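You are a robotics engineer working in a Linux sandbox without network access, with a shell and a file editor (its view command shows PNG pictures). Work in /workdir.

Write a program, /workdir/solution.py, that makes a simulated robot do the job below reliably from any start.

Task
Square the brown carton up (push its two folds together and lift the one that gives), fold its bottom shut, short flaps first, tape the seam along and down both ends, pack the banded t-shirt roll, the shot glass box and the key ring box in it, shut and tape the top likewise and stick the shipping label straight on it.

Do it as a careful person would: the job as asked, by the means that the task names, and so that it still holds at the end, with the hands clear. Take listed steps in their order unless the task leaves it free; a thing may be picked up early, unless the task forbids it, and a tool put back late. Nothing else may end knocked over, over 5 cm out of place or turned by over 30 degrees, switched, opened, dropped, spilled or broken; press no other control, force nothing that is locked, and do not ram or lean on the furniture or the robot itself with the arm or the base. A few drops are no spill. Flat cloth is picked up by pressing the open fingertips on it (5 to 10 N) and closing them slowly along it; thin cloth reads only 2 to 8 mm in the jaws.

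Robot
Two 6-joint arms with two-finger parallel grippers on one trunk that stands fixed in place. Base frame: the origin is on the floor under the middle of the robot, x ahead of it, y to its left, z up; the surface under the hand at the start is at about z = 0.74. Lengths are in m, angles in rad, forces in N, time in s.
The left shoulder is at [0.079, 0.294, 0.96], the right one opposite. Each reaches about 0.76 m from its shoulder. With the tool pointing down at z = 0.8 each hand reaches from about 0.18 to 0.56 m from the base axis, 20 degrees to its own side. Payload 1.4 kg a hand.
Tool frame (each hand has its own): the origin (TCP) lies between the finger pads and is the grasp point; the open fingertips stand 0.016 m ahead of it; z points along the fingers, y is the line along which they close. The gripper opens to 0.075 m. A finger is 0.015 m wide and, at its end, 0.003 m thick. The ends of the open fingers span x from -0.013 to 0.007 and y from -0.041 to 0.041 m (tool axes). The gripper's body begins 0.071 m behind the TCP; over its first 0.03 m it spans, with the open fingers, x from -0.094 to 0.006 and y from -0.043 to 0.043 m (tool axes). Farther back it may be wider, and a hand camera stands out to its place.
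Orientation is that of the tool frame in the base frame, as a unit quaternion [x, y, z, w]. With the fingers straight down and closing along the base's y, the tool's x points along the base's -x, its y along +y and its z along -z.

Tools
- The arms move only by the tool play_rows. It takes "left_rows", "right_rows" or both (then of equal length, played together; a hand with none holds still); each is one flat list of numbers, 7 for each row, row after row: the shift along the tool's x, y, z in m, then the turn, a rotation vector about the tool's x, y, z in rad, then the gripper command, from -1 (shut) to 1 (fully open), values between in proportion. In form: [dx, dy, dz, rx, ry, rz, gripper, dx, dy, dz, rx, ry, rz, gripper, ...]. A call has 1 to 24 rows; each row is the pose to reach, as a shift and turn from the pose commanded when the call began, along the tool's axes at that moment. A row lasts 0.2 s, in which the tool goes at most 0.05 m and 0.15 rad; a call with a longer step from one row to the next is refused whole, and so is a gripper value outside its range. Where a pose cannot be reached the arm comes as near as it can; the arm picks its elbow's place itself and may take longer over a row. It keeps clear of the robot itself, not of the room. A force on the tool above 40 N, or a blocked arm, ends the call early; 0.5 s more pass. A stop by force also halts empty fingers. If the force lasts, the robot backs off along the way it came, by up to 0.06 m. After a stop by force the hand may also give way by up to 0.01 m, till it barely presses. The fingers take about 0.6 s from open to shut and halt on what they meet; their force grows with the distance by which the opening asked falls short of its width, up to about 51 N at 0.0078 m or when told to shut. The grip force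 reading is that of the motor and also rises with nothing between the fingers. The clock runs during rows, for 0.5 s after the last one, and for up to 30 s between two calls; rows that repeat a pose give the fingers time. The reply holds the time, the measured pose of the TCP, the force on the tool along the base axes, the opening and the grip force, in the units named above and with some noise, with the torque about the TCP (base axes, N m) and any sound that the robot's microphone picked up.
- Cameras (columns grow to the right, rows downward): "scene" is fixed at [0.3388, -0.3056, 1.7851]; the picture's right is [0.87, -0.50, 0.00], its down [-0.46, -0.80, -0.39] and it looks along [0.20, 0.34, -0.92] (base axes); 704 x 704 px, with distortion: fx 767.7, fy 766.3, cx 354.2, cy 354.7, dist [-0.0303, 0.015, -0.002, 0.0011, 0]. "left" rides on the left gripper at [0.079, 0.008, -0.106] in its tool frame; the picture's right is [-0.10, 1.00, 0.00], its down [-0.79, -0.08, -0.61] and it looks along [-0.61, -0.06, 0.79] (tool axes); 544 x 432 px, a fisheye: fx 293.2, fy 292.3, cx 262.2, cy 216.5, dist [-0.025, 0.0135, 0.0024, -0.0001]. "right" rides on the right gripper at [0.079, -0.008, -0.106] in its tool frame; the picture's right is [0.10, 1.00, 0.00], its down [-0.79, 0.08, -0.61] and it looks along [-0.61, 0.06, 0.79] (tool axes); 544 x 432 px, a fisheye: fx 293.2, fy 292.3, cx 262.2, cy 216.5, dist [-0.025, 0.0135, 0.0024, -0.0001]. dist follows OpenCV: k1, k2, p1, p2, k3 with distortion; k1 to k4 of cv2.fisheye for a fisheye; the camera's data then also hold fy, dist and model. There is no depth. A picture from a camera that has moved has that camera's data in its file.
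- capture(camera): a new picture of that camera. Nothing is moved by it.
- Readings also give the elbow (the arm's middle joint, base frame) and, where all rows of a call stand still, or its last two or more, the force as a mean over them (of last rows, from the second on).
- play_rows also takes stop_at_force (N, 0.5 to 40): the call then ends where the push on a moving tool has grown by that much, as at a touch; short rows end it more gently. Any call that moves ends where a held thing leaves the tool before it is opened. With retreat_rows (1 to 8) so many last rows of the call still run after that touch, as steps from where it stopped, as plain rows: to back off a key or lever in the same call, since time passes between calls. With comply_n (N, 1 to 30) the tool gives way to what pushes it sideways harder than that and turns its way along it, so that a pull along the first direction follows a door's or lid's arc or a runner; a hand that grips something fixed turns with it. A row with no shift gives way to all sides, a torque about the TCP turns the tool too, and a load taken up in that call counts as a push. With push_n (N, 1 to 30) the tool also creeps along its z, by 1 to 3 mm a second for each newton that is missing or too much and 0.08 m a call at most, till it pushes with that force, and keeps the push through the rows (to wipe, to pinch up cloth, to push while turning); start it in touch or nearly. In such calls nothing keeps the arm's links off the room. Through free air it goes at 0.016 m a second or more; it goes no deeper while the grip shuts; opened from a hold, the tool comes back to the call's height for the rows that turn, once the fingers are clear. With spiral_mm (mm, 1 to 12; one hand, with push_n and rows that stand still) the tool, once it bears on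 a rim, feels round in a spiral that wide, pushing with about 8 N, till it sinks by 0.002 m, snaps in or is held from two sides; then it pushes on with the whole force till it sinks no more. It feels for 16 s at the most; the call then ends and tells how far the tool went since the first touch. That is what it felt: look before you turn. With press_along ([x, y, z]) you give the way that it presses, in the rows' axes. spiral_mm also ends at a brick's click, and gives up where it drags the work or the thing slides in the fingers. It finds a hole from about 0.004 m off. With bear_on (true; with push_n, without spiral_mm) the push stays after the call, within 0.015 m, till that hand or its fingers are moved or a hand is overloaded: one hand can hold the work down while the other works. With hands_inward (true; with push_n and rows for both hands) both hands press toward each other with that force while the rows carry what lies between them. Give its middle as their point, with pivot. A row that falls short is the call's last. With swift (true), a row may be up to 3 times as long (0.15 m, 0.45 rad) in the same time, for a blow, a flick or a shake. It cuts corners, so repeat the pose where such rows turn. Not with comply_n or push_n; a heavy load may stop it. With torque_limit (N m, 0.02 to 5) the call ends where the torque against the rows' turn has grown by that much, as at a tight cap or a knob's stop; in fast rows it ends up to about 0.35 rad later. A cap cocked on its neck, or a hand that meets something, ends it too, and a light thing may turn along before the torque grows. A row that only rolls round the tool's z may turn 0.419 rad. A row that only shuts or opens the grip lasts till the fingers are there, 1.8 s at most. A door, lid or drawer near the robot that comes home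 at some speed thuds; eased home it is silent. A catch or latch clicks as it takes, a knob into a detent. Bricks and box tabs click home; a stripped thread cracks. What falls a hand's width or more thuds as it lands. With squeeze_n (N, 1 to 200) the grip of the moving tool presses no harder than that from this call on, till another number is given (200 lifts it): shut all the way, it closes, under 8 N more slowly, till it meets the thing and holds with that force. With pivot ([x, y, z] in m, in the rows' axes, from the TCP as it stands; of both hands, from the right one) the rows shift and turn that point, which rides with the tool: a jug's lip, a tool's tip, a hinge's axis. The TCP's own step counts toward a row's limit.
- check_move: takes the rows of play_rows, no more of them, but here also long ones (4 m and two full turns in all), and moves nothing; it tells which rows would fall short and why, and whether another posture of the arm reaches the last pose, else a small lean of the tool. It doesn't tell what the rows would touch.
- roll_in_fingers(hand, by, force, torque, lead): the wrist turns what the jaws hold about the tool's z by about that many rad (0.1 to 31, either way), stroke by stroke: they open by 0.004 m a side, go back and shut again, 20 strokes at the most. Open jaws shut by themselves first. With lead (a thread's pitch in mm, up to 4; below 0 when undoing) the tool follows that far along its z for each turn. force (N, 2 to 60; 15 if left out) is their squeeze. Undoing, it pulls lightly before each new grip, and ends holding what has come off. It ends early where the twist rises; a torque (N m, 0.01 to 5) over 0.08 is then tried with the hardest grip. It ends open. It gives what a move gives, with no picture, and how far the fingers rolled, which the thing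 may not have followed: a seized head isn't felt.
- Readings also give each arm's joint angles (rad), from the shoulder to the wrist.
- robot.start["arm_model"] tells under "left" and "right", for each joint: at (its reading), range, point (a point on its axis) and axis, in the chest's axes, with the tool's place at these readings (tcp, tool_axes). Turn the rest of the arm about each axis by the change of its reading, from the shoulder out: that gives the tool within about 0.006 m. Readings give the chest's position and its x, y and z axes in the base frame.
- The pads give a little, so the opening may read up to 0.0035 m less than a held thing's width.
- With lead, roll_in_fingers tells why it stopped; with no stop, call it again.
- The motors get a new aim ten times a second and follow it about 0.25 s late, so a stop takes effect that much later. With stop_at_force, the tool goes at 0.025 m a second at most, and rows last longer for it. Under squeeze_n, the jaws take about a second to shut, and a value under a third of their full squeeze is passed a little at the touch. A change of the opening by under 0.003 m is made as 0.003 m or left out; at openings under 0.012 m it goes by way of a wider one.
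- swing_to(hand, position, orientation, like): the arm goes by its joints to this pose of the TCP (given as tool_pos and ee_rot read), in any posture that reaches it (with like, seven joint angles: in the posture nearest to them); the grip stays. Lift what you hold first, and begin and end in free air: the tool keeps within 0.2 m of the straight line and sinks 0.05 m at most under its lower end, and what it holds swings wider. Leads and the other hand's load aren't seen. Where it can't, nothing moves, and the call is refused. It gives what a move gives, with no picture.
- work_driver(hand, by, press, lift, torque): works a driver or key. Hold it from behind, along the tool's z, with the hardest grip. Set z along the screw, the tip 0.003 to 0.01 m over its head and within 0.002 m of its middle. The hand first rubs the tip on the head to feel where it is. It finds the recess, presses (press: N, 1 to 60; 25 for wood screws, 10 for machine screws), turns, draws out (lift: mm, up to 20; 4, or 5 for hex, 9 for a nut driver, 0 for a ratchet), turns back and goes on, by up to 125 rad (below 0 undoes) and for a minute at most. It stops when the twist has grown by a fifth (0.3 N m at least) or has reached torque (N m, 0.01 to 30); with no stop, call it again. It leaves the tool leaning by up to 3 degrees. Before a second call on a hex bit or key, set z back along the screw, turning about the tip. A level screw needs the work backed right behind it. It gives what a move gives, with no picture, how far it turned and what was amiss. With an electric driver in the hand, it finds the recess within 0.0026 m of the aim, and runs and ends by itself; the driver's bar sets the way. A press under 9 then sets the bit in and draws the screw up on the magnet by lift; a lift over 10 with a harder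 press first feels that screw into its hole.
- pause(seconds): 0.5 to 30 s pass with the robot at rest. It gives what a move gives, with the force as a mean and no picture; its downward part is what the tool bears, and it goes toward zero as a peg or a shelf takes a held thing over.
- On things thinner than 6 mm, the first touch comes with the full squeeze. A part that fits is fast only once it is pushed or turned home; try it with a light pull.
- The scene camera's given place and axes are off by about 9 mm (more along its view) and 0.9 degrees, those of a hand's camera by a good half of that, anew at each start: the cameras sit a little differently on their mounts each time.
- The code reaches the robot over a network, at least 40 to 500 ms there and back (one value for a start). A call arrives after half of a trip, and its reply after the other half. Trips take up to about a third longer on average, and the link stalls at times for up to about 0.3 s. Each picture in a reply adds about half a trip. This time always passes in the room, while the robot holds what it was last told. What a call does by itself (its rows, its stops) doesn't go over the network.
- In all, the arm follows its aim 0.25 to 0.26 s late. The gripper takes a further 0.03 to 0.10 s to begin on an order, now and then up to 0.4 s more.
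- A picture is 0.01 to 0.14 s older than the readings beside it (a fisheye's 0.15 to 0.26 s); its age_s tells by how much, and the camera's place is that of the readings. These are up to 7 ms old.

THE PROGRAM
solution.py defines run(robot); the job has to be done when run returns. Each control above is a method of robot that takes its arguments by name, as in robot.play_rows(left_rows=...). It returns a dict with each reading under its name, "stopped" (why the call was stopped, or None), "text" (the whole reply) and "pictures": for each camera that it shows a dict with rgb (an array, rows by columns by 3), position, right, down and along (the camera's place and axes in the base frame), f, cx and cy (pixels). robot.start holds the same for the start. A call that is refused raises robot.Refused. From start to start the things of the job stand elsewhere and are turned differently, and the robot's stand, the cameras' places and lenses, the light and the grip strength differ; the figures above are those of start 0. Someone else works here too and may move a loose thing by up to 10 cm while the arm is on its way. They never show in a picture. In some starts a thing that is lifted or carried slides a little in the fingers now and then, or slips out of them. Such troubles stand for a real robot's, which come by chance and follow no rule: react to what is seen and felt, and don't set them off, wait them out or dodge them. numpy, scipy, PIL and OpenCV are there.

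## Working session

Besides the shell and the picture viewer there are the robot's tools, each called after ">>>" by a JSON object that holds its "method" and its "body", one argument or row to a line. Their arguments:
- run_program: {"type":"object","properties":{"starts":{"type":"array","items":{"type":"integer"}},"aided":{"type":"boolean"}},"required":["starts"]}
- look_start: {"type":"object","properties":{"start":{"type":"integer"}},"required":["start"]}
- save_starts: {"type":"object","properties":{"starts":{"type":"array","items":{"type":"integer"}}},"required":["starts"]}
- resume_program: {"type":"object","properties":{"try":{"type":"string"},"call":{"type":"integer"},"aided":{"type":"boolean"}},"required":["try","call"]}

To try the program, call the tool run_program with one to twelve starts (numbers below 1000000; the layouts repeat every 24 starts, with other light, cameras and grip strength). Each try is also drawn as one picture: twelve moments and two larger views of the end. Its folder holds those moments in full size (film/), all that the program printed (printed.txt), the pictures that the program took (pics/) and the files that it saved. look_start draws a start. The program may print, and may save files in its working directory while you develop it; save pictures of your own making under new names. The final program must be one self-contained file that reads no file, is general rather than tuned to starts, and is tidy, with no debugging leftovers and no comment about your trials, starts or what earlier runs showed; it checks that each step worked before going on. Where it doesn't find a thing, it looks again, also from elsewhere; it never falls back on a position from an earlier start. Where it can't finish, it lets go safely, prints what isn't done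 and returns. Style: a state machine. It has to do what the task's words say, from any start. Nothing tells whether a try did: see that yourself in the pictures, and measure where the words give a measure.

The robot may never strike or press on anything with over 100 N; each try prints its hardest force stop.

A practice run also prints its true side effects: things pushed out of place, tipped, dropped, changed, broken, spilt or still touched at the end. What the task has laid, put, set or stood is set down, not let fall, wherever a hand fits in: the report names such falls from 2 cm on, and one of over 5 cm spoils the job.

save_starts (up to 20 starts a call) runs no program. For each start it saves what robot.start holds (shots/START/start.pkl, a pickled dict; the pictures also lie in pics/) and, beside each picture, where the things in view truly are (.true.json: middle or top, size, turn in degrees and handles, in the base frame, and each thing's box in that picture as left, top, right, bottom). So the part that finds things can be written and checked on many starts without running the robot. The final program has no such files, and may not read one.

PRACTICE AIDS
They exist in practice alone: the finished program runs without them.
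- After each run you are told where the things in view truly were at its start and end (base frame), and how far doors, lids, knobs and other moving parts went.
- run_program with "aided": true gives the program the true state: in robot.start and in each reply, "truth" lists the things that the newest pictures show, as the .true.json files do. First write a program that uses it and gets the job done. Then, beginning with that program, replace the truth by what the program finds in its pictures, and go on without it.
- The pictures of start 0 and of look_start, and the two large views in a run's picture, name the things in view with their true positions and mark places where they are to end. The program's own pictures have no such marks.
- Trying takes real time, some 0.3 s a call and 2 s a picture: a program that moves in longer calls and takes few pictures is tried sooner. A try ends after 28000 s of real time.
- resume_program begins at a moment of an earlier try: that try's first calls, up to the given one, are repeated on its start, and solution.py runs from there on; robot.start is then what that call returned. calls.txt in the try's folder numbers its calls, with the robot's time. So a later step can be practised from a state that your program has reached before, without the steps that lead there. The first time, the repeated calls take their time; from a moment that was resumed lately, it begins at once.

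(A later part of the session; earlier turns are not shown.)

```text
truly, parts that move: brown carton right top flap turns from 90 (shut) to 0 (open) degrees: -0 at the start, -0.2 to 93.6 on the way, 89.9 at the end; brown carton right wall turns from 90 (shut) to 0 (open) degrees: 2 at the start, 2 to 135 on the way, 89.7 at the end; brown carton back top flap turns from 90 (shut) to 0 (open) degrees: 0 at the start, -2.5 to 90.3 on the way, 90.1 at the end; brown carton front bottom flap turns from 90 (shut) to 0 (open) degrees: 0 at the start, -8.1 to 90.3 on the way, 90 at the end; brown carton back wall turns from 90 (shut) to 0 (open) degrees: 178 at the start, 45 to 178 on the way, 90.3 at the end; brown carton left bottom flap turns from 90 (shut) to 0 (open) degrees: 0 at the start, -2 to 95.2 on the way, 89.7 at the end; brown carton back bottom flap turns from 90 (shut) to 0 (open) degrees: 0 at the start, -8.6 to 90.3 on the way, 90 at the end; brown carton right bottom flap turns from 90 (shut) to 0 (open) degrees: -0 at the start, -0 to 94.8 on the way, 89.7 at the end
tape: the tape does not take hold

start 330: the program ran to its end; ended at 1234 s after 558 calls; force stops 0; side effects: none; picture: runs/129_start330/film.png
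truly, at the start (base frame, m): banded t-shirt roll middle [0.338, 0.311, 0.76], turned 33.0 degrees; brown carton inside top [0.448, 0.053, 0.818], turned 162.0 degrees; shot glass box middle [0.274, -0.146, 0.762], turned -15.0 degrees; key ring box middle [0.525, -0.222, 0.753], turned 140.0 degrees; shipping label middle [0.653, -0.15, 0.815], turned -78.0 degrees; brown carton back bottom flap middle [0.32, 0.143, 0.751], turned to 0.0 degrees (shut 90.0, open 0.0); silicone wrap middle [0.422, -0.315, 0.772], turned -90.0 degrees; brown carton front top flap middle [0.405, -0.073, 0.742], turned to 0.0 degrees (shut 90.0, open 0.0); brown carton left top flap middle [0.435, -0.079, 0.748], turned to 0.0 degrees (shut 90.0, open 0.0); brown carton back wall middle [0.291, 0.058, 0.751], turned to 178.0 degrees (shut 90.0, open 0.0); brown carton front bottom flap middle [0.462, 0.095, 0.742], turned to 0.0 degrees (shut 90.0, open 0.0); brown carton left bottom flap middle [0.489, 0.082, 0.748], turned to 0.0 degrees (shut 90.0, open 0.0); brown carton back top flap middle [0.263, -0.026, 0.751], turned to 0.0 degrees (shut 90.0, open 0.0); silicone wrap middle [0.505, -0.315, 0.772], turned -90.0 degrees; silicone wrap middle [0.422, -0.398, 0.772], turned -90.0 degrees; brown carton left wall middle [0.462, 0.001, 0.748], turned to 2.0 degrees (shut 90.0, open 0.0)
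truly, at the end (base frame, m): brown carton middle [0.387, 0.08, 0.792], turned 27.0 degrees; shipping label middle [0.412, 0.031, 0.845], turned -63.0 degrees; silicone wrap middle [0.422, -0.398, 0.772], turned -90.0 degrees; silicone wrap middle [0.422, -0.315, 0.772], turned -90.0 degrees; folded printed t-shirt middle [0.338, 0.566, 0.792], turned -90.0 degrees; folded printed t-shirt middle [0.344, 0.56, 0.771], turned -89.0 degrees; silicone wrap middle [0.505, -0.398, 0.772], turned -90.0 degrees; folded printed t-shirt middle [0.347, 0.564, 0.75], turned -91.0 degrees; silicone wrap middle [0.505, -0.315, 0.772], turned -90.0 degrees; oven rack middle [0.482, -0.54, 0.799], turned -90.0 degrees; white shot glass middle [0.417, -0.676, 0.78], turned -90.0 degrees; brown carton front top flap middle [0.405, 0.046, 0.843], turned to 90.2 degrees (shut 90.0, open 0.0); brown carton left top flap middle [0.362, -0.02, 0.839], turned to 89.9 degrees (shut 90.0, open 0.0); brown carton left wall middle [0.328, -0.037, 0.792], turned to 89.8 degrees (shut 90.0, open 0.0); brown carton right top flap middle [0.484, 0.044, 0.839], turned to 89.9 degrees (shut 90.0, open 0.0); hold-down cross middle [0.624, -0.375, 0.748], turned -87.0 degrees
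truly, parts that move: brown carton back bottom flap turns from 90 (shut) to 0 (open) degrees: 0 at the start, -9.7 to 90.2 on the way, 90 at the end; brown carton front top flap turns from 90 (shut) to 0 (open) degrees: 0 at the start, -2.2 to 90.3 on the way, 90.2 at the end; brown carton left top flap turns from 90 (shut) to 0 (open) degrees: 0 at the start, 0 to 93 on the way, 89.9 at the end; brown carton back wall turns from 90 (shut) to 0 (open) degrees: 178 at the start, 45 to 178 on the way, 90.2 at the end; brown carton front bottom flap turns from 90 (shut) to 0 (open) degrees: 0 at the start, -8 to 90.3 on the way, 90 at the end; brown carton left bottom flap turns from 90 (shut) to 0 (open) degrees: 0 at the start, -1.6 to 95.7 on the way, 89.7 at the end; brown carton back top flap turns from 90 (shut) to 0 (open) degrees: 0 at the start, -1.8 to 90.3 on the way, 90.1 at the end; brown carton left wall turns from 90 (shut) to 0 (open) degrees: 2 at the start, 2 to 135 on the way, 89.8 at the end

start 331: the program ran to its end; ended at 1497 s after 539 calls; force stops 0; side effects: none; picture: runs/129_start331/film.png
truly, at the start (base frame, m): banded t-shirt roll middle [0.439, 0.286, 0.76], turned 1.0 degrees; brown carton inside top [0.314, 0.09, 0.818], turned -116.0 degrees; shot glass box middle [0.415, -0.228, 0.762], turned -164.0 degrees; key ring box middle [0.59, -0.007, 0.753], turned -12.0 degrees; shipping label middle [0.599, -0.257, 0.815], turned -106.0 degrees; silicone wrap middle [0.422, -0.448, 0.772], turned -90.0 degrees; silicone wrap middle [0.422, -0.365, 0.772], turned -90.0 degrees; brown carton left bottom flap middle [0.291, 0.134, 0.748], turned to 0.0 degrees (shut 90.0, open 0.0); brown carton front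 bottom flap middle [0.274, 0.109, 0.742], turned to 0.0 degrees (shut 90.0, open 0.0); brown carton left wall middle [0.367, 0.097, 0.748], turned to 2.0 degrees (shut 90.0, open 0.0); silicone wrap middle [0.505, -0.448, 0.772], turned -90.0 degrees; silicone wrap middle [0.505, -0.365, 0.772], turned -90.0 degrees; brown carton left top flap middle [0.443, 0.06, 0.748], turned to 0.0 degrees (shut 90.0, open 0.0); oven rack middle [0.482, -0.59, 0.799], turned -90.0 degrees; brown carton front top flap middle [0.433, 0.031, 0.742], turned to 0.0 degrees (shut 90.0, open 0.0); brown carton back bottom flap middle [0.208, -0.026, 0.751], turned to 0.0 degrees (shut 90.0, open 0.0)
truly, at the end (base frame, m): brown carton middle [0.387, 0.073, 0.792], turned 29.0 degrees; shipping label middle [0.412, 0.024, 0.845], turned -61.0 degrees; folded printed t-shirt middle [0.338, 0.516, 0.792], turned -90.0 degrees; silicone wrap middle [0.422, -0.365, 0.772], turned -90.0 degrees; silicone wrap middle [0.422, -0.448, 0.772], turned -90.0 degrees; folded printed t-shirt middle [0.344, 0.51, 0.771], turned -89.0 degrees; folded printed t-shirt middle [0.347, 0.514, 0.75], turned -91.0 degrees; silicone wrap middle [0.505, -0.365, 0.772], turned -90.0 degrees; silicone wrap middle [0.505, -0.448, 0.772], turned -90.0 degrees; oven rack middle [0.482, -0.59, 0.799], turned -90.0 degrees; brown carton front top flap middle [0.406, 0.04, 0.843], turned to 90.2 degrees (shut 90.0, open 0.0); brown carton left top flap middle [0.364, -0.027, 0.839], turned to 89.9 degrees (shut 90.0, open 0.0); brown carton left wall middle [0.331, -0.045, 0.792], turned to 89.7 degrees (shut 90.0, open 0.0); brown carton back top flap middle [0.443, -0.028, 0.843], turned to 90.1 degrees (shut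 90.0, open 0.0); brown carton back wall middle [0.461, -0.061, 0.792], turned to 90.3 degrees (shut 90.0, open 0.0); brown carton right top flap middle [0.485, 0.039, 0.839], turned to 89.9 degrees (shut 90.0, open 0.0)
truly, parts that move: brown carton left bottom flap turns from 90 (shut) to 0 (open) degrees: 0 at the start, -0.6 to 94.9 on the way, 89.7 at the end; brown carton front bottom flap turns from 90 (shut) to 0 (open) degrees: 0 at the start, -7.6 to 90.3 on the way, 90 at the end; brown carton left wall turns from 90 (shut) to 0 (open) degrees: 2 at the start, 2 to 135 on the way, 89.7 at the end; brown carton left top flap turns from 90 (shut) to 0 (open) degrees: 0 at the start, 0 to 91.1 on the way, 89.9 at the end; brown carton front top flap turns from 90 (shut) to 0 (open) degrees: 0 at the start, -1.1 to 90.3 on the way, 90.2 at the end; brown carton back bottom flap turns from 90 (shut) to 0 (open) degrees: 0 at the start, -11 to 90.3 on the way, 89.9 at the end; brown carton right top flap turns from 90 (shut) to 0 (open) degrees: -0 at the start, -0.1 to 94.5 on the way, 89.9 at the end; brown carton back wall turns from 90 (shut) to 0 (open) degrees: 178 at the start, 45 to 178 on the way, 90.3 at the end

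start 332: the program ran to its end; ended at 1285 s after 548 calls; force stops 0; side effects: none; picture: runs/129_start332/film.png
truly, at the start (base frame, m): banded t-shirt roll middle [0.25, 0.261, 0.76], turned -138.0 degrees; brown carton inside top [0.456, 0.095, 0.818], turned -91.0 degrees; shot glass box middle [0.406, -0.25, 0.762], turned -49.0 degrees; key ring box middle [0.284, -0.082, 0.753], turned -60.0 degrees; shipping label middle [0.61, -0.246, 0.815], turned -63.0 degrees; silicone wrap middle [0.422, -0.448, 0.772], turned -90.0 degrees; silicone wrap middle [0.422, -0.365, 0.772], turned -90.0 degrees; brown carton left bottom flap middle [0.416, 0.126, 0.748], turned to 0.0 degrees (shut 90.0, open 0.0); brown carton front bottom flap middle [0.412, 0.096, 0.742], turned to 0.0 degrees (shut 90.0, open 0.0); silicone wrap middle [0.505, -0.448, 0.772], turned -90.0 degrees; silicone wrap middle [0.505, -0.365, 0.772], turned -90.0 degrees; brown carton left wall middle [0.501, 0.125, 0.748], turned to 2.0 degrees (shut 90.0, open 0.0); oven rack middle [0.482, -0.59, 0.799], turned -90.0 degrees; brown carton back bottom flap middle [0.41, -0.054, 0.751], turned to 0.0 degrees (shut 90.0, open 0.0); white shot glass middle [0.417, -0.726, 0.78], turned -90.0 degrees; brown carton right bottom flap middle [0.414, -0.084, 0.744], turned to -0.0 degrees (shut 90.0, open 0.0)
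truly, at the end (base frame, m): brown carton middle [0.373, 0.063, 0.792], turned 29.0 degrees; shipping label middle [0.403, 0.015, 0.845], turned -60.0 degrees; folded printed t-shirt middle [0.338, 0.516, 0.792], turned -90.0 degrees; silicone wrap middle [0.422, -0.365, 0.772], turned -90.0 degrees; silicone wrap middle [0.422, -0.448, 0.772], turned -90.0 degrees; folded printed t-shirt middle [0.344, 0.51, 0.771], turned -89.0 degrees; folded printed t-shirt middle [0.347, 0.514, 0.75], turned -91.0 degrees; silicone wrap middle [0.505, -0.365, 0.772], turned -90.0 degrees; silicone wrap middle [0.505, -0.448, 0.772], turned -90.0 degrees; oven rack middle [0.482, -0.59, 0.799], turned -90.0 degrees; brown carton left top flap middle [0.351, -0.037, 0.839], turned to 89.9 degrees (shut 90.0, open 0.0); brown carton left wall middle [0.318, -0.056, 0.792], turned to 89.6 degrees (shut 90.0, open 0.0); brown carton front top flap middle [0.392, 0.03, 0.843], turned to 90.2 degrees (shut 90.0, open 0.0); brown carton back top flap middle [0.43, -0.037, 0.843], turned to 90.1 degrees (shut 90.0, open 0.0); brown carton back wall middle [0.449, -0.07, 0.792], turned to 90.4 degrees (shut 90.0, open 0.0); white shot glass middle [0.417, -0.726, 0.78], turned -90.0 degrees
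truly, parts that move: brown carton left bottom flap turns from 90 (shut) to 0 (open) degrees: 0 at the start, -0.3 to 94.8 on the way, 89.7 at the end; brown carton front bottom flap turns from 90 (shut) to 0 (open) degrees: 0 at the start, -7.5 to 90.3 on the way, 90 at the end; brown carton left wall turns from 90 (shut) to 0 (open) degrees: 2 at the start, 2 to 135 on the way, 89.6 at the end; brown carton back bottom flap turns from 90 (shut) to 0 (open) degrees: 0 at the start, -10 to 90.3 on the way, 90 at the end; brown carton right bottom flap turns from 90 (shut) to 0 (open) degrees: -0 at the start, -0.1 to 92 on the way, 89.7 at the end; brown carton back wall turns from 90 (shut) to 0 (open) degrees: 178 at the start, 45 to 178 on the way, 90.4 at the end; brown carton right wall turns from 90 (shut) to 0 (open) degrees: 2 at the start, 2 to 90.7 on the way, 89.6 at the end; brown carton back top flap turns from 90 (shut) to 0 (open) degrees: 0 at the start, -2.1 to 90.3 on the way, 90.1 at the end
pack: the key ring box is not in the jaws

start 333: the program ran to its end; ended at 1260 s after 571 calls; force stops 0; side effects: none; picture: runs/129_start333/film.png
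truly, at the start (base frame, m): brown carton middle [0.49, 0.123, 0.742], turned -69.0 degrees; banded t-shirt roll middle [0.303, 0.324, 0.76], turned -118.0 degrees; brown carton inside top [0.449, 0.107, 0.818], turned -69.0 degrees; shot glass box middle [0.379, -0.121, 0.762], turned 1.0 degrees; key ring box middle [0.526, -0.218, 0.753], turned 67.0 degrees; shipping label middle [0.65, -0.19, 0.815], turned -94.0 degrees; brown carton left bottom flap middle [0.4, 0.121, 0.748], turned to 0.0 degrees (shut 90.0, open 0.0); brown carton front bottom flap middle [0.407, 0.091, 0.742], turned to 0.0 degrees (shut 90.0, open 0.0); brown carton left wall middle [0.479, 0.151, 0.748], turned to 2.0 degrees (shut 90.0, open 0.0); silicone wrap middle [0.472, -0.398, 0.772], turned -90.0 degrees; silicone wrap middle [0.472, -0.315, 0.772], turned -90.0 degrees; brown carton left top flap middle [0.559, 0.181, 0.748], turned to 0.0 degrees (shut 90.0, open 0.0); brown carton front top flap middle [0.573, 0.155, 0.742], turned to 0.0 degrees (shut 90.0, open 0.0); silicone wrap middle [0.555, -0.398, 0.772], turned -90.0 degrees; oven rack middle [0.532, -0.54, 0.799], turned -90.0 degrees; white shot glass middle [0.467, -0.676, 0.78], turned -90.0 degrees
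truly, at the end (base frame, m): brown carton middle [0.388, 0.077, 0.792], turned 28.0 degrees; shipping label middle [0.417, 0.026, 0.845], turned -61.0 degrees; silicone wrap middle [0.472, -0.398, 0.772], turned -90.0 degrees; silicone wrap middle [0.472, -0.315, 0.772], turned -90.0 degrees; folded printed t-shirt middle [0.388, 0.566, 0.792], turned -90.0 degrees; folded printed t-shirt middle [0.394, 0.56, 0.771], turned -89.0 degrees; folded printed t-shirt middle [0.397, 0.565, 0.75], turned -91.0 degrees; silicone wrap middle [0.555, -0.398, 0.772], turned -90.0 degrees; silicone wrap middle [0.555, -0.315, 0.772], turned -90.0 degrees; oven rack middle [0.532, -0.54, 0.799], turned -90.0 degrees; brown carton front top flap middle [0.406, 0.043, 0.843], turned to 90.2 degrees (shut 90.0, open 0.0); white shot glass middle [0.467, -0.676, 0.78], turned -90.0 degrees; brown carton left top flap middle [0.364, -0.023, 0.839], turned to 89.9 degrees (shut 90.0, open 0.0); brown carton left wall middle [0.33, -0.041, 0.792], turned to 89.5 degrees (shut 90.0, open 0.0); brown carton back top flap middle [0.443, -0.025, 0.843], turned to 90.1 degrees (shut 90.0, open 0.0); brown carton back wall middle [0.461, -0.059, 0.792], turned to 90.5 degrees (shut 90.0, open 0.0)
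truly, parts that move: brown carton left bottom flap turns from 90 (shut) to 0 (open) degrees: 0 at the start, -0.8 to 97.1 on the way, 89.7 at the end; brown carton front bottom flap turns from 90 (shut) to 0 (open) degrees: 0 at the start, -7.6 to 90.3 on the way, 90 at the end; brown carton left wall turns from 90 (shut) to 0 (open) degrees: 2 at the start, 2 to 135 on the way, 89.5 at the end; brown carton left top flap turns from 90 (shut) to 0 (open) degrees: 0 at the start, 0 to 90 on the way, 89.9 at the end; brown carton front top flap turns from 90 (shut) to 0 (open) degrees: 0 at the start, -0.5 to 90.3 on the way, 90.2 at the end; brown carton back bottom flap turns from 90 (shut) to 0 (open) degrees: 0 at the start, -7.4 to 90.3 on the way, 90 at the end; brown carton right bottom flap turns from 90 (shut) to 0 (open) degrees: -0 at the start, -0.5 to 90 on the way, 89.7 at the end; brown carton back wall turns from 90 (shut) to 0 (open) degrees: 178 at the start, 45 to 178 on the way, 90.5 at the end

start 334: the program ran to its end; ended at 1187 s after 542 calls; force stops 0; side effects: none; picture: runs/129_start334/film.png
truly, at the start (base frame, m): banded t-shirt roll middle [0.267, 0.275, 0.76], turned 89.0 degrees; brown carton inside top [0.472, 0.141, 0.818], turned -113.0 degrees; shot glass box middle [0.496, -0.223, 0.762], turned -95.0 degrees; key ring box middle [0.357, -0.139, 0.753], turned -72.0 degrees; shipping label middle [0.595, -0.177, 0.815], turned -110.0 degrees; brown carton back bottom flap middle [0.373, 0.02, 0.751], turned to 0.0 degrees (shut 90.0, open 0.0); brown carton front bottom flap middle [0.431, 0.158, 0.742], turned to 0.0 degrees (shut 90.0, open 0.0); brown carton left bottom flap middle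 [0.446, 0.184, 0.748], turned to 0.0 degrees (shut 90.0, open 0.0); silicone wrap middle [0.422, -0.398, 0.772], turned -90.0 degrees; brown carton right bottom flap middle [0.365, -0.009, 0.744], turned to -0.0 degrees (shut 90.0, open 0.0); silicone wrap middle [0.422, -0.315, 0.772], turned -90.0 degrees; brown carton back wall middle [0.455, -0.015, 0.751], turned to 178.0 degrees (shut 90.0, open 0.0); brown carton left wall middle [0.525, 0.151, 0.748], turned to 2.0 degrees (shut 90.0, open 0.0); brown carton right wall middle [0.443, -0.043, 0.744], turned to 2.0 degrees (shut 90.0, open 0.0); silicone wrap middle [0.505, -0.398, 0.772], turned -90.0 degrees; oven rack middle [0.482, -0.54, 0.799], turned -90.0 degrees
truly, at the end (base frame, m): brown carton middle [0.377, 0.062, 0.792], turned 29.0 degrees; shipping label middle [0.409, 0.015, 0.845], turned -61.0 degrees; silicone wrap middle [0.422, -0.398, 0.772], turned -90.0 degrees; silicone wrap middle [0.422, -0.315, 0.772], turned -90.0 degrees; folded printed t-shirt middle [0.338, 0.566, 0.792], turned -90.0 degrees; folded printed t-shirt middle [0.344, 0.56, 0.771], turned -89.0 degrees; folded printed t-shirt middle [0.347, 0.564, 0.75], turned -91.0 degrees; silicone wrap middle [0.505, -0.398, 0.772], turned -90.0 degrees; silicone wrap middle [0.505, -0.315, 0.772], turned -90.0 degrees; oven rack middle [0.482, -0.54, 0.799], turned -90.0 degrees; white shot glass middle [0.417, -0.676, 0.78], turned -90.0 degrees; brown carton left top flap middle [0.354, -0.038, 0.839], turned to 89.9 degrees (shut 90.0, open 0.0); brown carton left wall middle [0.321, -0.057, 0.792], turned to 89.6 degrees (shut 90.0, open 0.0); brown carton front top flap middle [0.396, 0.028, 0.843], turned to 90.2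 degrees (shut 90.0, open 0.0); brown carton back top flap middle [0.434, -0.039, 0.843], turned to 90.1 degrees (shut 90.0, open 0.0); brown carton back wall middle [0.452, -0.073, 0.792], turned to 90.4 degrees (shut 90.0, open 0.0)
truly, parts that move: brown carton back bottom flap turns from 90 (shut) to 0 (open) degrees: 0 at the start, -11.7 to 90.3 on the way, 89.9 at the end; brown carton front bottom flap turns from 90 (shut) to 0 (open) degrees: 0 at the start, -8.5 to 90.3 on the way, 90 at the end; brown carton left bottom flap turns from 90 (shut) to 0 (open) degrees: 0 at the start, -0.8 to 97 on the way, 89.7 at the end; brown carton right bottom flap turns from 90 (shut) to 0 (open) degrees: -0 at the start, -0 to 93.3 on the way, 89.7 at the end; brown carton back wall turns from 90 (shut) to 0 (open) degrees: 178 at the start, 45 to 178 on the way, 90.4 at the end; brown carton left wall turns from 90 (shut) to 0 (open) degrees: 2 at the start, 2 to 135 on the way, 89.6 at the end; brown carton right wall turns from 90 (shut) to 0 (open) degrees: 2 at the start, 2 to 135 on the way, 89.6 at the end; brown carton right top flap turns from 90 (shut) to 0 (open) degrees: -0 at the start, -2 to 96.3 on the way, 89.9 at the end
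fetch_gun: stopped in row 3 (left hand): the held thing left the tool; the commanded pose is now the measured one

start 335: the program ran to its end; ended at 1287 s after 561 calls; force stops 0; side effects: none; picture: runs/129_start335/film.png
truly, at the start (base frame, m): banded t-shirt roll middle [0.37, 0.351, 0.76], turned 17.0 degrees; brown carton inside top [0.496, 0.154, 0.818], turned -105.0 degrees; shot glass box middle [0.292, -0.109, 0.762], turned -66.0 degrees; key ring box middle [0.47, -0.163, 0.753], turned -14.0 degrees; shipping label middle [0.599, -0.224, 0.815], turned -92.0 degrees; silicone wrap middle [0.422, -0.398, 0.772], turned -90.0 degrees; silicone wrap middle [0.422, -0.315, 0.772], turned -90.0 degrees; silicone wrap middle [0.505, -0.398, 0.772], turned -90.0 degrees; oven rack middle [0.482, -0.54, 0.799], turned -90.0 degrees; silicone wrap middle [0.505, -0.315, 0.772], turned -90.0 degrees; white shot glass middle [0.417, -0.676, 0.78], turned -90.0 degrees; brown carton left bottom flap middle [0.464, 0.193, 0.748], turned to 0.0 degrees (shut 90.0, open 0.0); brown carton front bottom flap middle [0.453, 0.165, 0.742], turned to 0.0 degrees (shut 90.0, open 0.0); brown carton back bottom flap middle [0.414, 0.02, 0.751], turned to 0.0 degrees (shut 90.0, open 0.0); brown carton right bottom flap middle [0.411, -0.01, 0.744], turned to -0.0 degrees (shut 90.0, open 0.0); brown carton left wall middle [0.546, 0.172, 0.748], turned to 2.0 degrees (shut 90.0, open 0.0)
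truly, at the end (base frame, m): brown carton middle [0.38, 0.075, 0.792], turned 28.0 degrees; shipping label middle [0.408, 0.026, 0.845], turned -61.0 degrees; silicone wrap middle [0.422, -0.398, 0.772], turned -90.0 degrees; folded printed t-shirt middle [0.338, 0.566, 0.792], turned -90.0 degrees; silicone wrap middle [0.422, -0.315, 0.772], turned -90.0 degrees; folded printed t-shirt middle [0.344, 0.56, 0.771], turned -89.0 degrees; folded printed t-shirt middle [0.347, 0.564, 0.75], turned -91.0 degrees; silicone wrap middle [0.505, -0.398, 0.772], turned -90.0 degrees; silicone wrap middle [0.505, -0.315, 0.772], turned -90.0 degrees; oven rack middle [0.482, -0.54, 0.799], turned -90.0 degrees; white shot glass middle [0.417, -0.676, 0.78], turned -90.0 degrees; brown carton front top flap middle [0.398, 0.041, 0.843], turned to 90.2 degrees (shut 90.0, open 0.0); brown carton left top flap middle [0.356, -0.025, 0.839], turned to 89.9 degrees (shut 90.0, open 0.0); brown carton left wall middle [0.322, -0.044, 0.792], turned to 89.8 degrees (shut 90.0, open 0.0); brown carton back top flap middle [0.435, -0.027, 0.843], turned to 90.1 degrees (shut 90.0, open 0.0); brown carton right top flap middle [0.477, 0.039, 0.839], turned to 89.9 degrees (shut 90.0, open 0.0)
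truly, parts that move: brown carton left bottom flap turns from 90 (shut) to 0 (open) degrees: 0 at the start, -2 to 96.2 on the way, 89.7 at the end; brown carton front bottom flap turns from 90 (shut) to 0 (open) degrees: 0 at the start, -7.3 to 90.3 on the way, 90 at the end; brown carton back bottom flap turns from 90 (shut) to 0 (open) degrees: 0 at the start, -6.9 to 90.3 on the way, 90 at the end; brown carton right bottom flap turns from 90 (shut) to 0 (open) degrees: -0 at the start, -1.1 to 95.2 on the way, 89.7 at the end; brown carton left wall turns from 90 (shut) to 0 (open) degrees: 2 at the start, 2 to 135 on the way, 89.8 at the end; brown carton back wall turns from 90 (shut) to 0 (open) degrees: 178 at the start, 45 to 178 on the way, 90.2 at the end; brown carton right wall turns from 90 (shut) to 0 (open) degrees: 2 at the start, 2 to 135 on the way, 89.8 at the end; brown carton right top flap turns from 90 (shut) to 0 (open) degrees: -0 at the start, -0.6 to 96.3 on the way, 89.9 at the end
```

```bash
cd /workdir; cat runs/129_start328/log.txt | tail -80; ls runs/129_start328
```

```text
  #383 left find_thing tape gun None (0.8s)
  #385 left find_thing tape gun None (0.9s)
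  #387 left find_thing tape gun None (0.8s)
  #389 left find_thing tape gun None (0.8s)
  #391 left find_thing tape gun None (1.0s)
  #395 right find_thing tape gun None (1.3s)
  #397 right find_thing tape gun None (1.3s)
  #399 right find_thing tape gun None (1.1s)
  #401 right find_thing tape gun None (1.1s)
  #403 right find_thing tape gun None (0.8s)
  #405 right find_thing tape gun None (0.9s)
  #407 right find_thing tape gun None (1.0s)
  #409 right find_thing tape gun None (0.8s)
  #411 right find_thing tape gun [ 0.667 -0.057  0.769] yaw 99.3 (0.5s)
  #413 scene find_carton c [0.425 0.022 0.865] yaw 26.8 up 1.00 shear 0 flaps [90. 90. 90. 90.] (0.3s)
  #423 scene find_held_shut c [0.424 0.023 0.865] yaw 26.4 up 1.00 shear 0 flaps [90. 90. 90. 90.] (0.1s)
held [-0.024  0.016] [-0.005 -0.004]
== tape #423 t=1096
** TROUBLE tape #423 the left hand cannot reach ['tape:2114', 'pick_up:1355', 'approach:1344']
== close #429 t=1107
  #431 scene find_carton c [0.425 0.022 0.865] yaw 26.8 up 1.00 shear 0 flaps [90. 90. 90. 90.] (0.1s)
  #432 scene find_carton c [0.425 0.022 0.865] yaw 26.8 up 1.00 shear 1 flaps [90. 90. 90. 90.] (0.1s)
== shut_long #432 t=1112
  #433 scene find_thing tape gun None (1.3s)
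  #436 scene find_thing tape gun None (1.2s)
  #439 left find_thing tape gun None (1.0s)
  #441 left find_thing tape gun None (1.1s)
  #443 left find_thing tape gun None (0.9s)
  #445 left find_thing tape gun None (1.1s)
  #447 left find_thing tape gun None (0.7s)
  #449 left find_thing tape gun None (0.8s)
  #451 left find_thing tape gun None (0.8s)
  #453 left find_thing tape gun None (0.7s)
  #455 left find_thing tape gun None (0.7s)
  #457 left find_thing tape gun None (0.8s)
  #461 right find_thing tape gun None (1.3s)
  #463 right find_thing tape gun None (1.1s)
  #465 right find_thing tape gun None (1.2s)
  #467 right find_thing tape gun None (1.1s)
  #469 right find_thing tape gun None (0.8s)
  #471 right find_thing tape gun None (0.9s)
  #473 right find_thing tape gun None (1.1s)
  #475 right find_thing tape gun None (0.8s)
  #477 right find_thing tape gun [ 0.665 -0.058  0.769] yaw 98.9 (0.5s)
  #479 scene find_carton c [0.425 0.022 0.865] yaw 26.8 up 1.00 shear 0 flaps [90. 90. 90. 90.] (0.2s)
  #489 scene find_held_shut c [0.424 0.023 0.865] yaw 26.3 up 1.00 shear 0 flaps [90. 90. 90. 90.] (0.1s)
held [-0.024  0.017] [-0.005 -0.004]
== tape #489 t=1231
** TROUBLE tape #489 the left hand cannot reach ['tape:2114', 'pick_up:1355', 'approach:1344']
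== close #495 t=1242
  #497 scene find_carton c [0.425 0.022 0.865] yaw 26.7 up 1.00 shear 0 flaps [90. 90. 90. 90.] (0.1s)
  #498 scene find_carton c [0.425 0.022 0.865] yaw 26.8 up 1.00 shear 1 flaps [90. 90. 90. 90.] (0.1s)
== shut_long #498 t=1247
  #499 scene find_thing tape gun None (1.1s)
  #502 scene find_thing tape gun None (1.0s)
  #505 left find_thing tape gun None (1.2s)
  #507 left find_thing tape gun None (1.2s)
  #509 left find_thing tape gun None (0.8s)
  #511 left find_thing tape gun None (1.0s)
  #513 left find_thing tape gun None (0.7s)
  #515 left find_thing tape gun None (0.8s)
  #517 left find_thing tape gun None (0.9s)
  #519 left find_thing tape gun None (0.7s)
  #521 left find_thing tape gun None (0.9s)
  #523 left find_thing tape gun None (1.0s)
  #527 right find_thing tape gun None (1.1s)
  #529 right find_thing tape gun None (1.2s)
  #531 right find_thing tape gun None (1.0s)
  #533 right find_thing tape gun None (1.1s)
  #535 right find_thing tape gun None (0.8s)
  #537 right find_thing tape gun None (0.9s)
  #539 right find_thing tape gun None (1.0s)
  #541 right find_thing tape gun None (0.7s)
  #543 right find_thing tape gun [ 0.665 -0.06   0.769] yaw 99.2 (0.5s)
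  #545 scene find_carton c [0.425 0.022 0.865] yaw 26.8 up 1.00 shear 1 flaps [90. 90. 90. 90.] (0.3s)
  #555 scene find_held_shut c [0.425 0.023 0.865] yaw 26.4 up 1.00 shear 0 flaps [90. 90. 90. 90.] (0.1s)
held [-0.025  0.016] [-0.005 -0.004]
== tape #555 t=1366
** TROUBLE tape #555 the left hand cannot reach ['tape:2114', 'pick_up:1355', 'approach:1344']
== END tape #561 t=1377
calls.txt
ck_0000_calibrate.pkl
ck_0056_survey.pkl
ck_0066_park.pkl
ck_0078_park.pkl
ck_0091_park.pkl
ck_0105_park.pkl
ck_0105_place_flat.pkl
ck_0117_prise.pkl
ck_0131_square_up.pkl
ck_0141_stand_up.pkl
ck_0153_fetch_gun.pkl
ck_0168_close.pkl
ck_0170_fold_short.pkl
ck_0205_latch.pkl
ck_0223_shut_long.pkl
ck_0255_tape.pkl
ck_0299_close.pkl
ck_0302_shut_long.pkl
ck_0357_tape.pkl
ck_0363_close.pkl
ck_0366_shut_long.pkl
ck_0423_tape.pkl
ck_0429_close.pkl
ck_0432_shut_long.pkl
ck_0489_tape.pkl
ck_0495_close.pkl
ck_0498_shut_long.pkl
ck_0555_tape.pkl
film
film.png
log.txt
moves.txt
pics
printed.txt
solution.py
views.pkl
```

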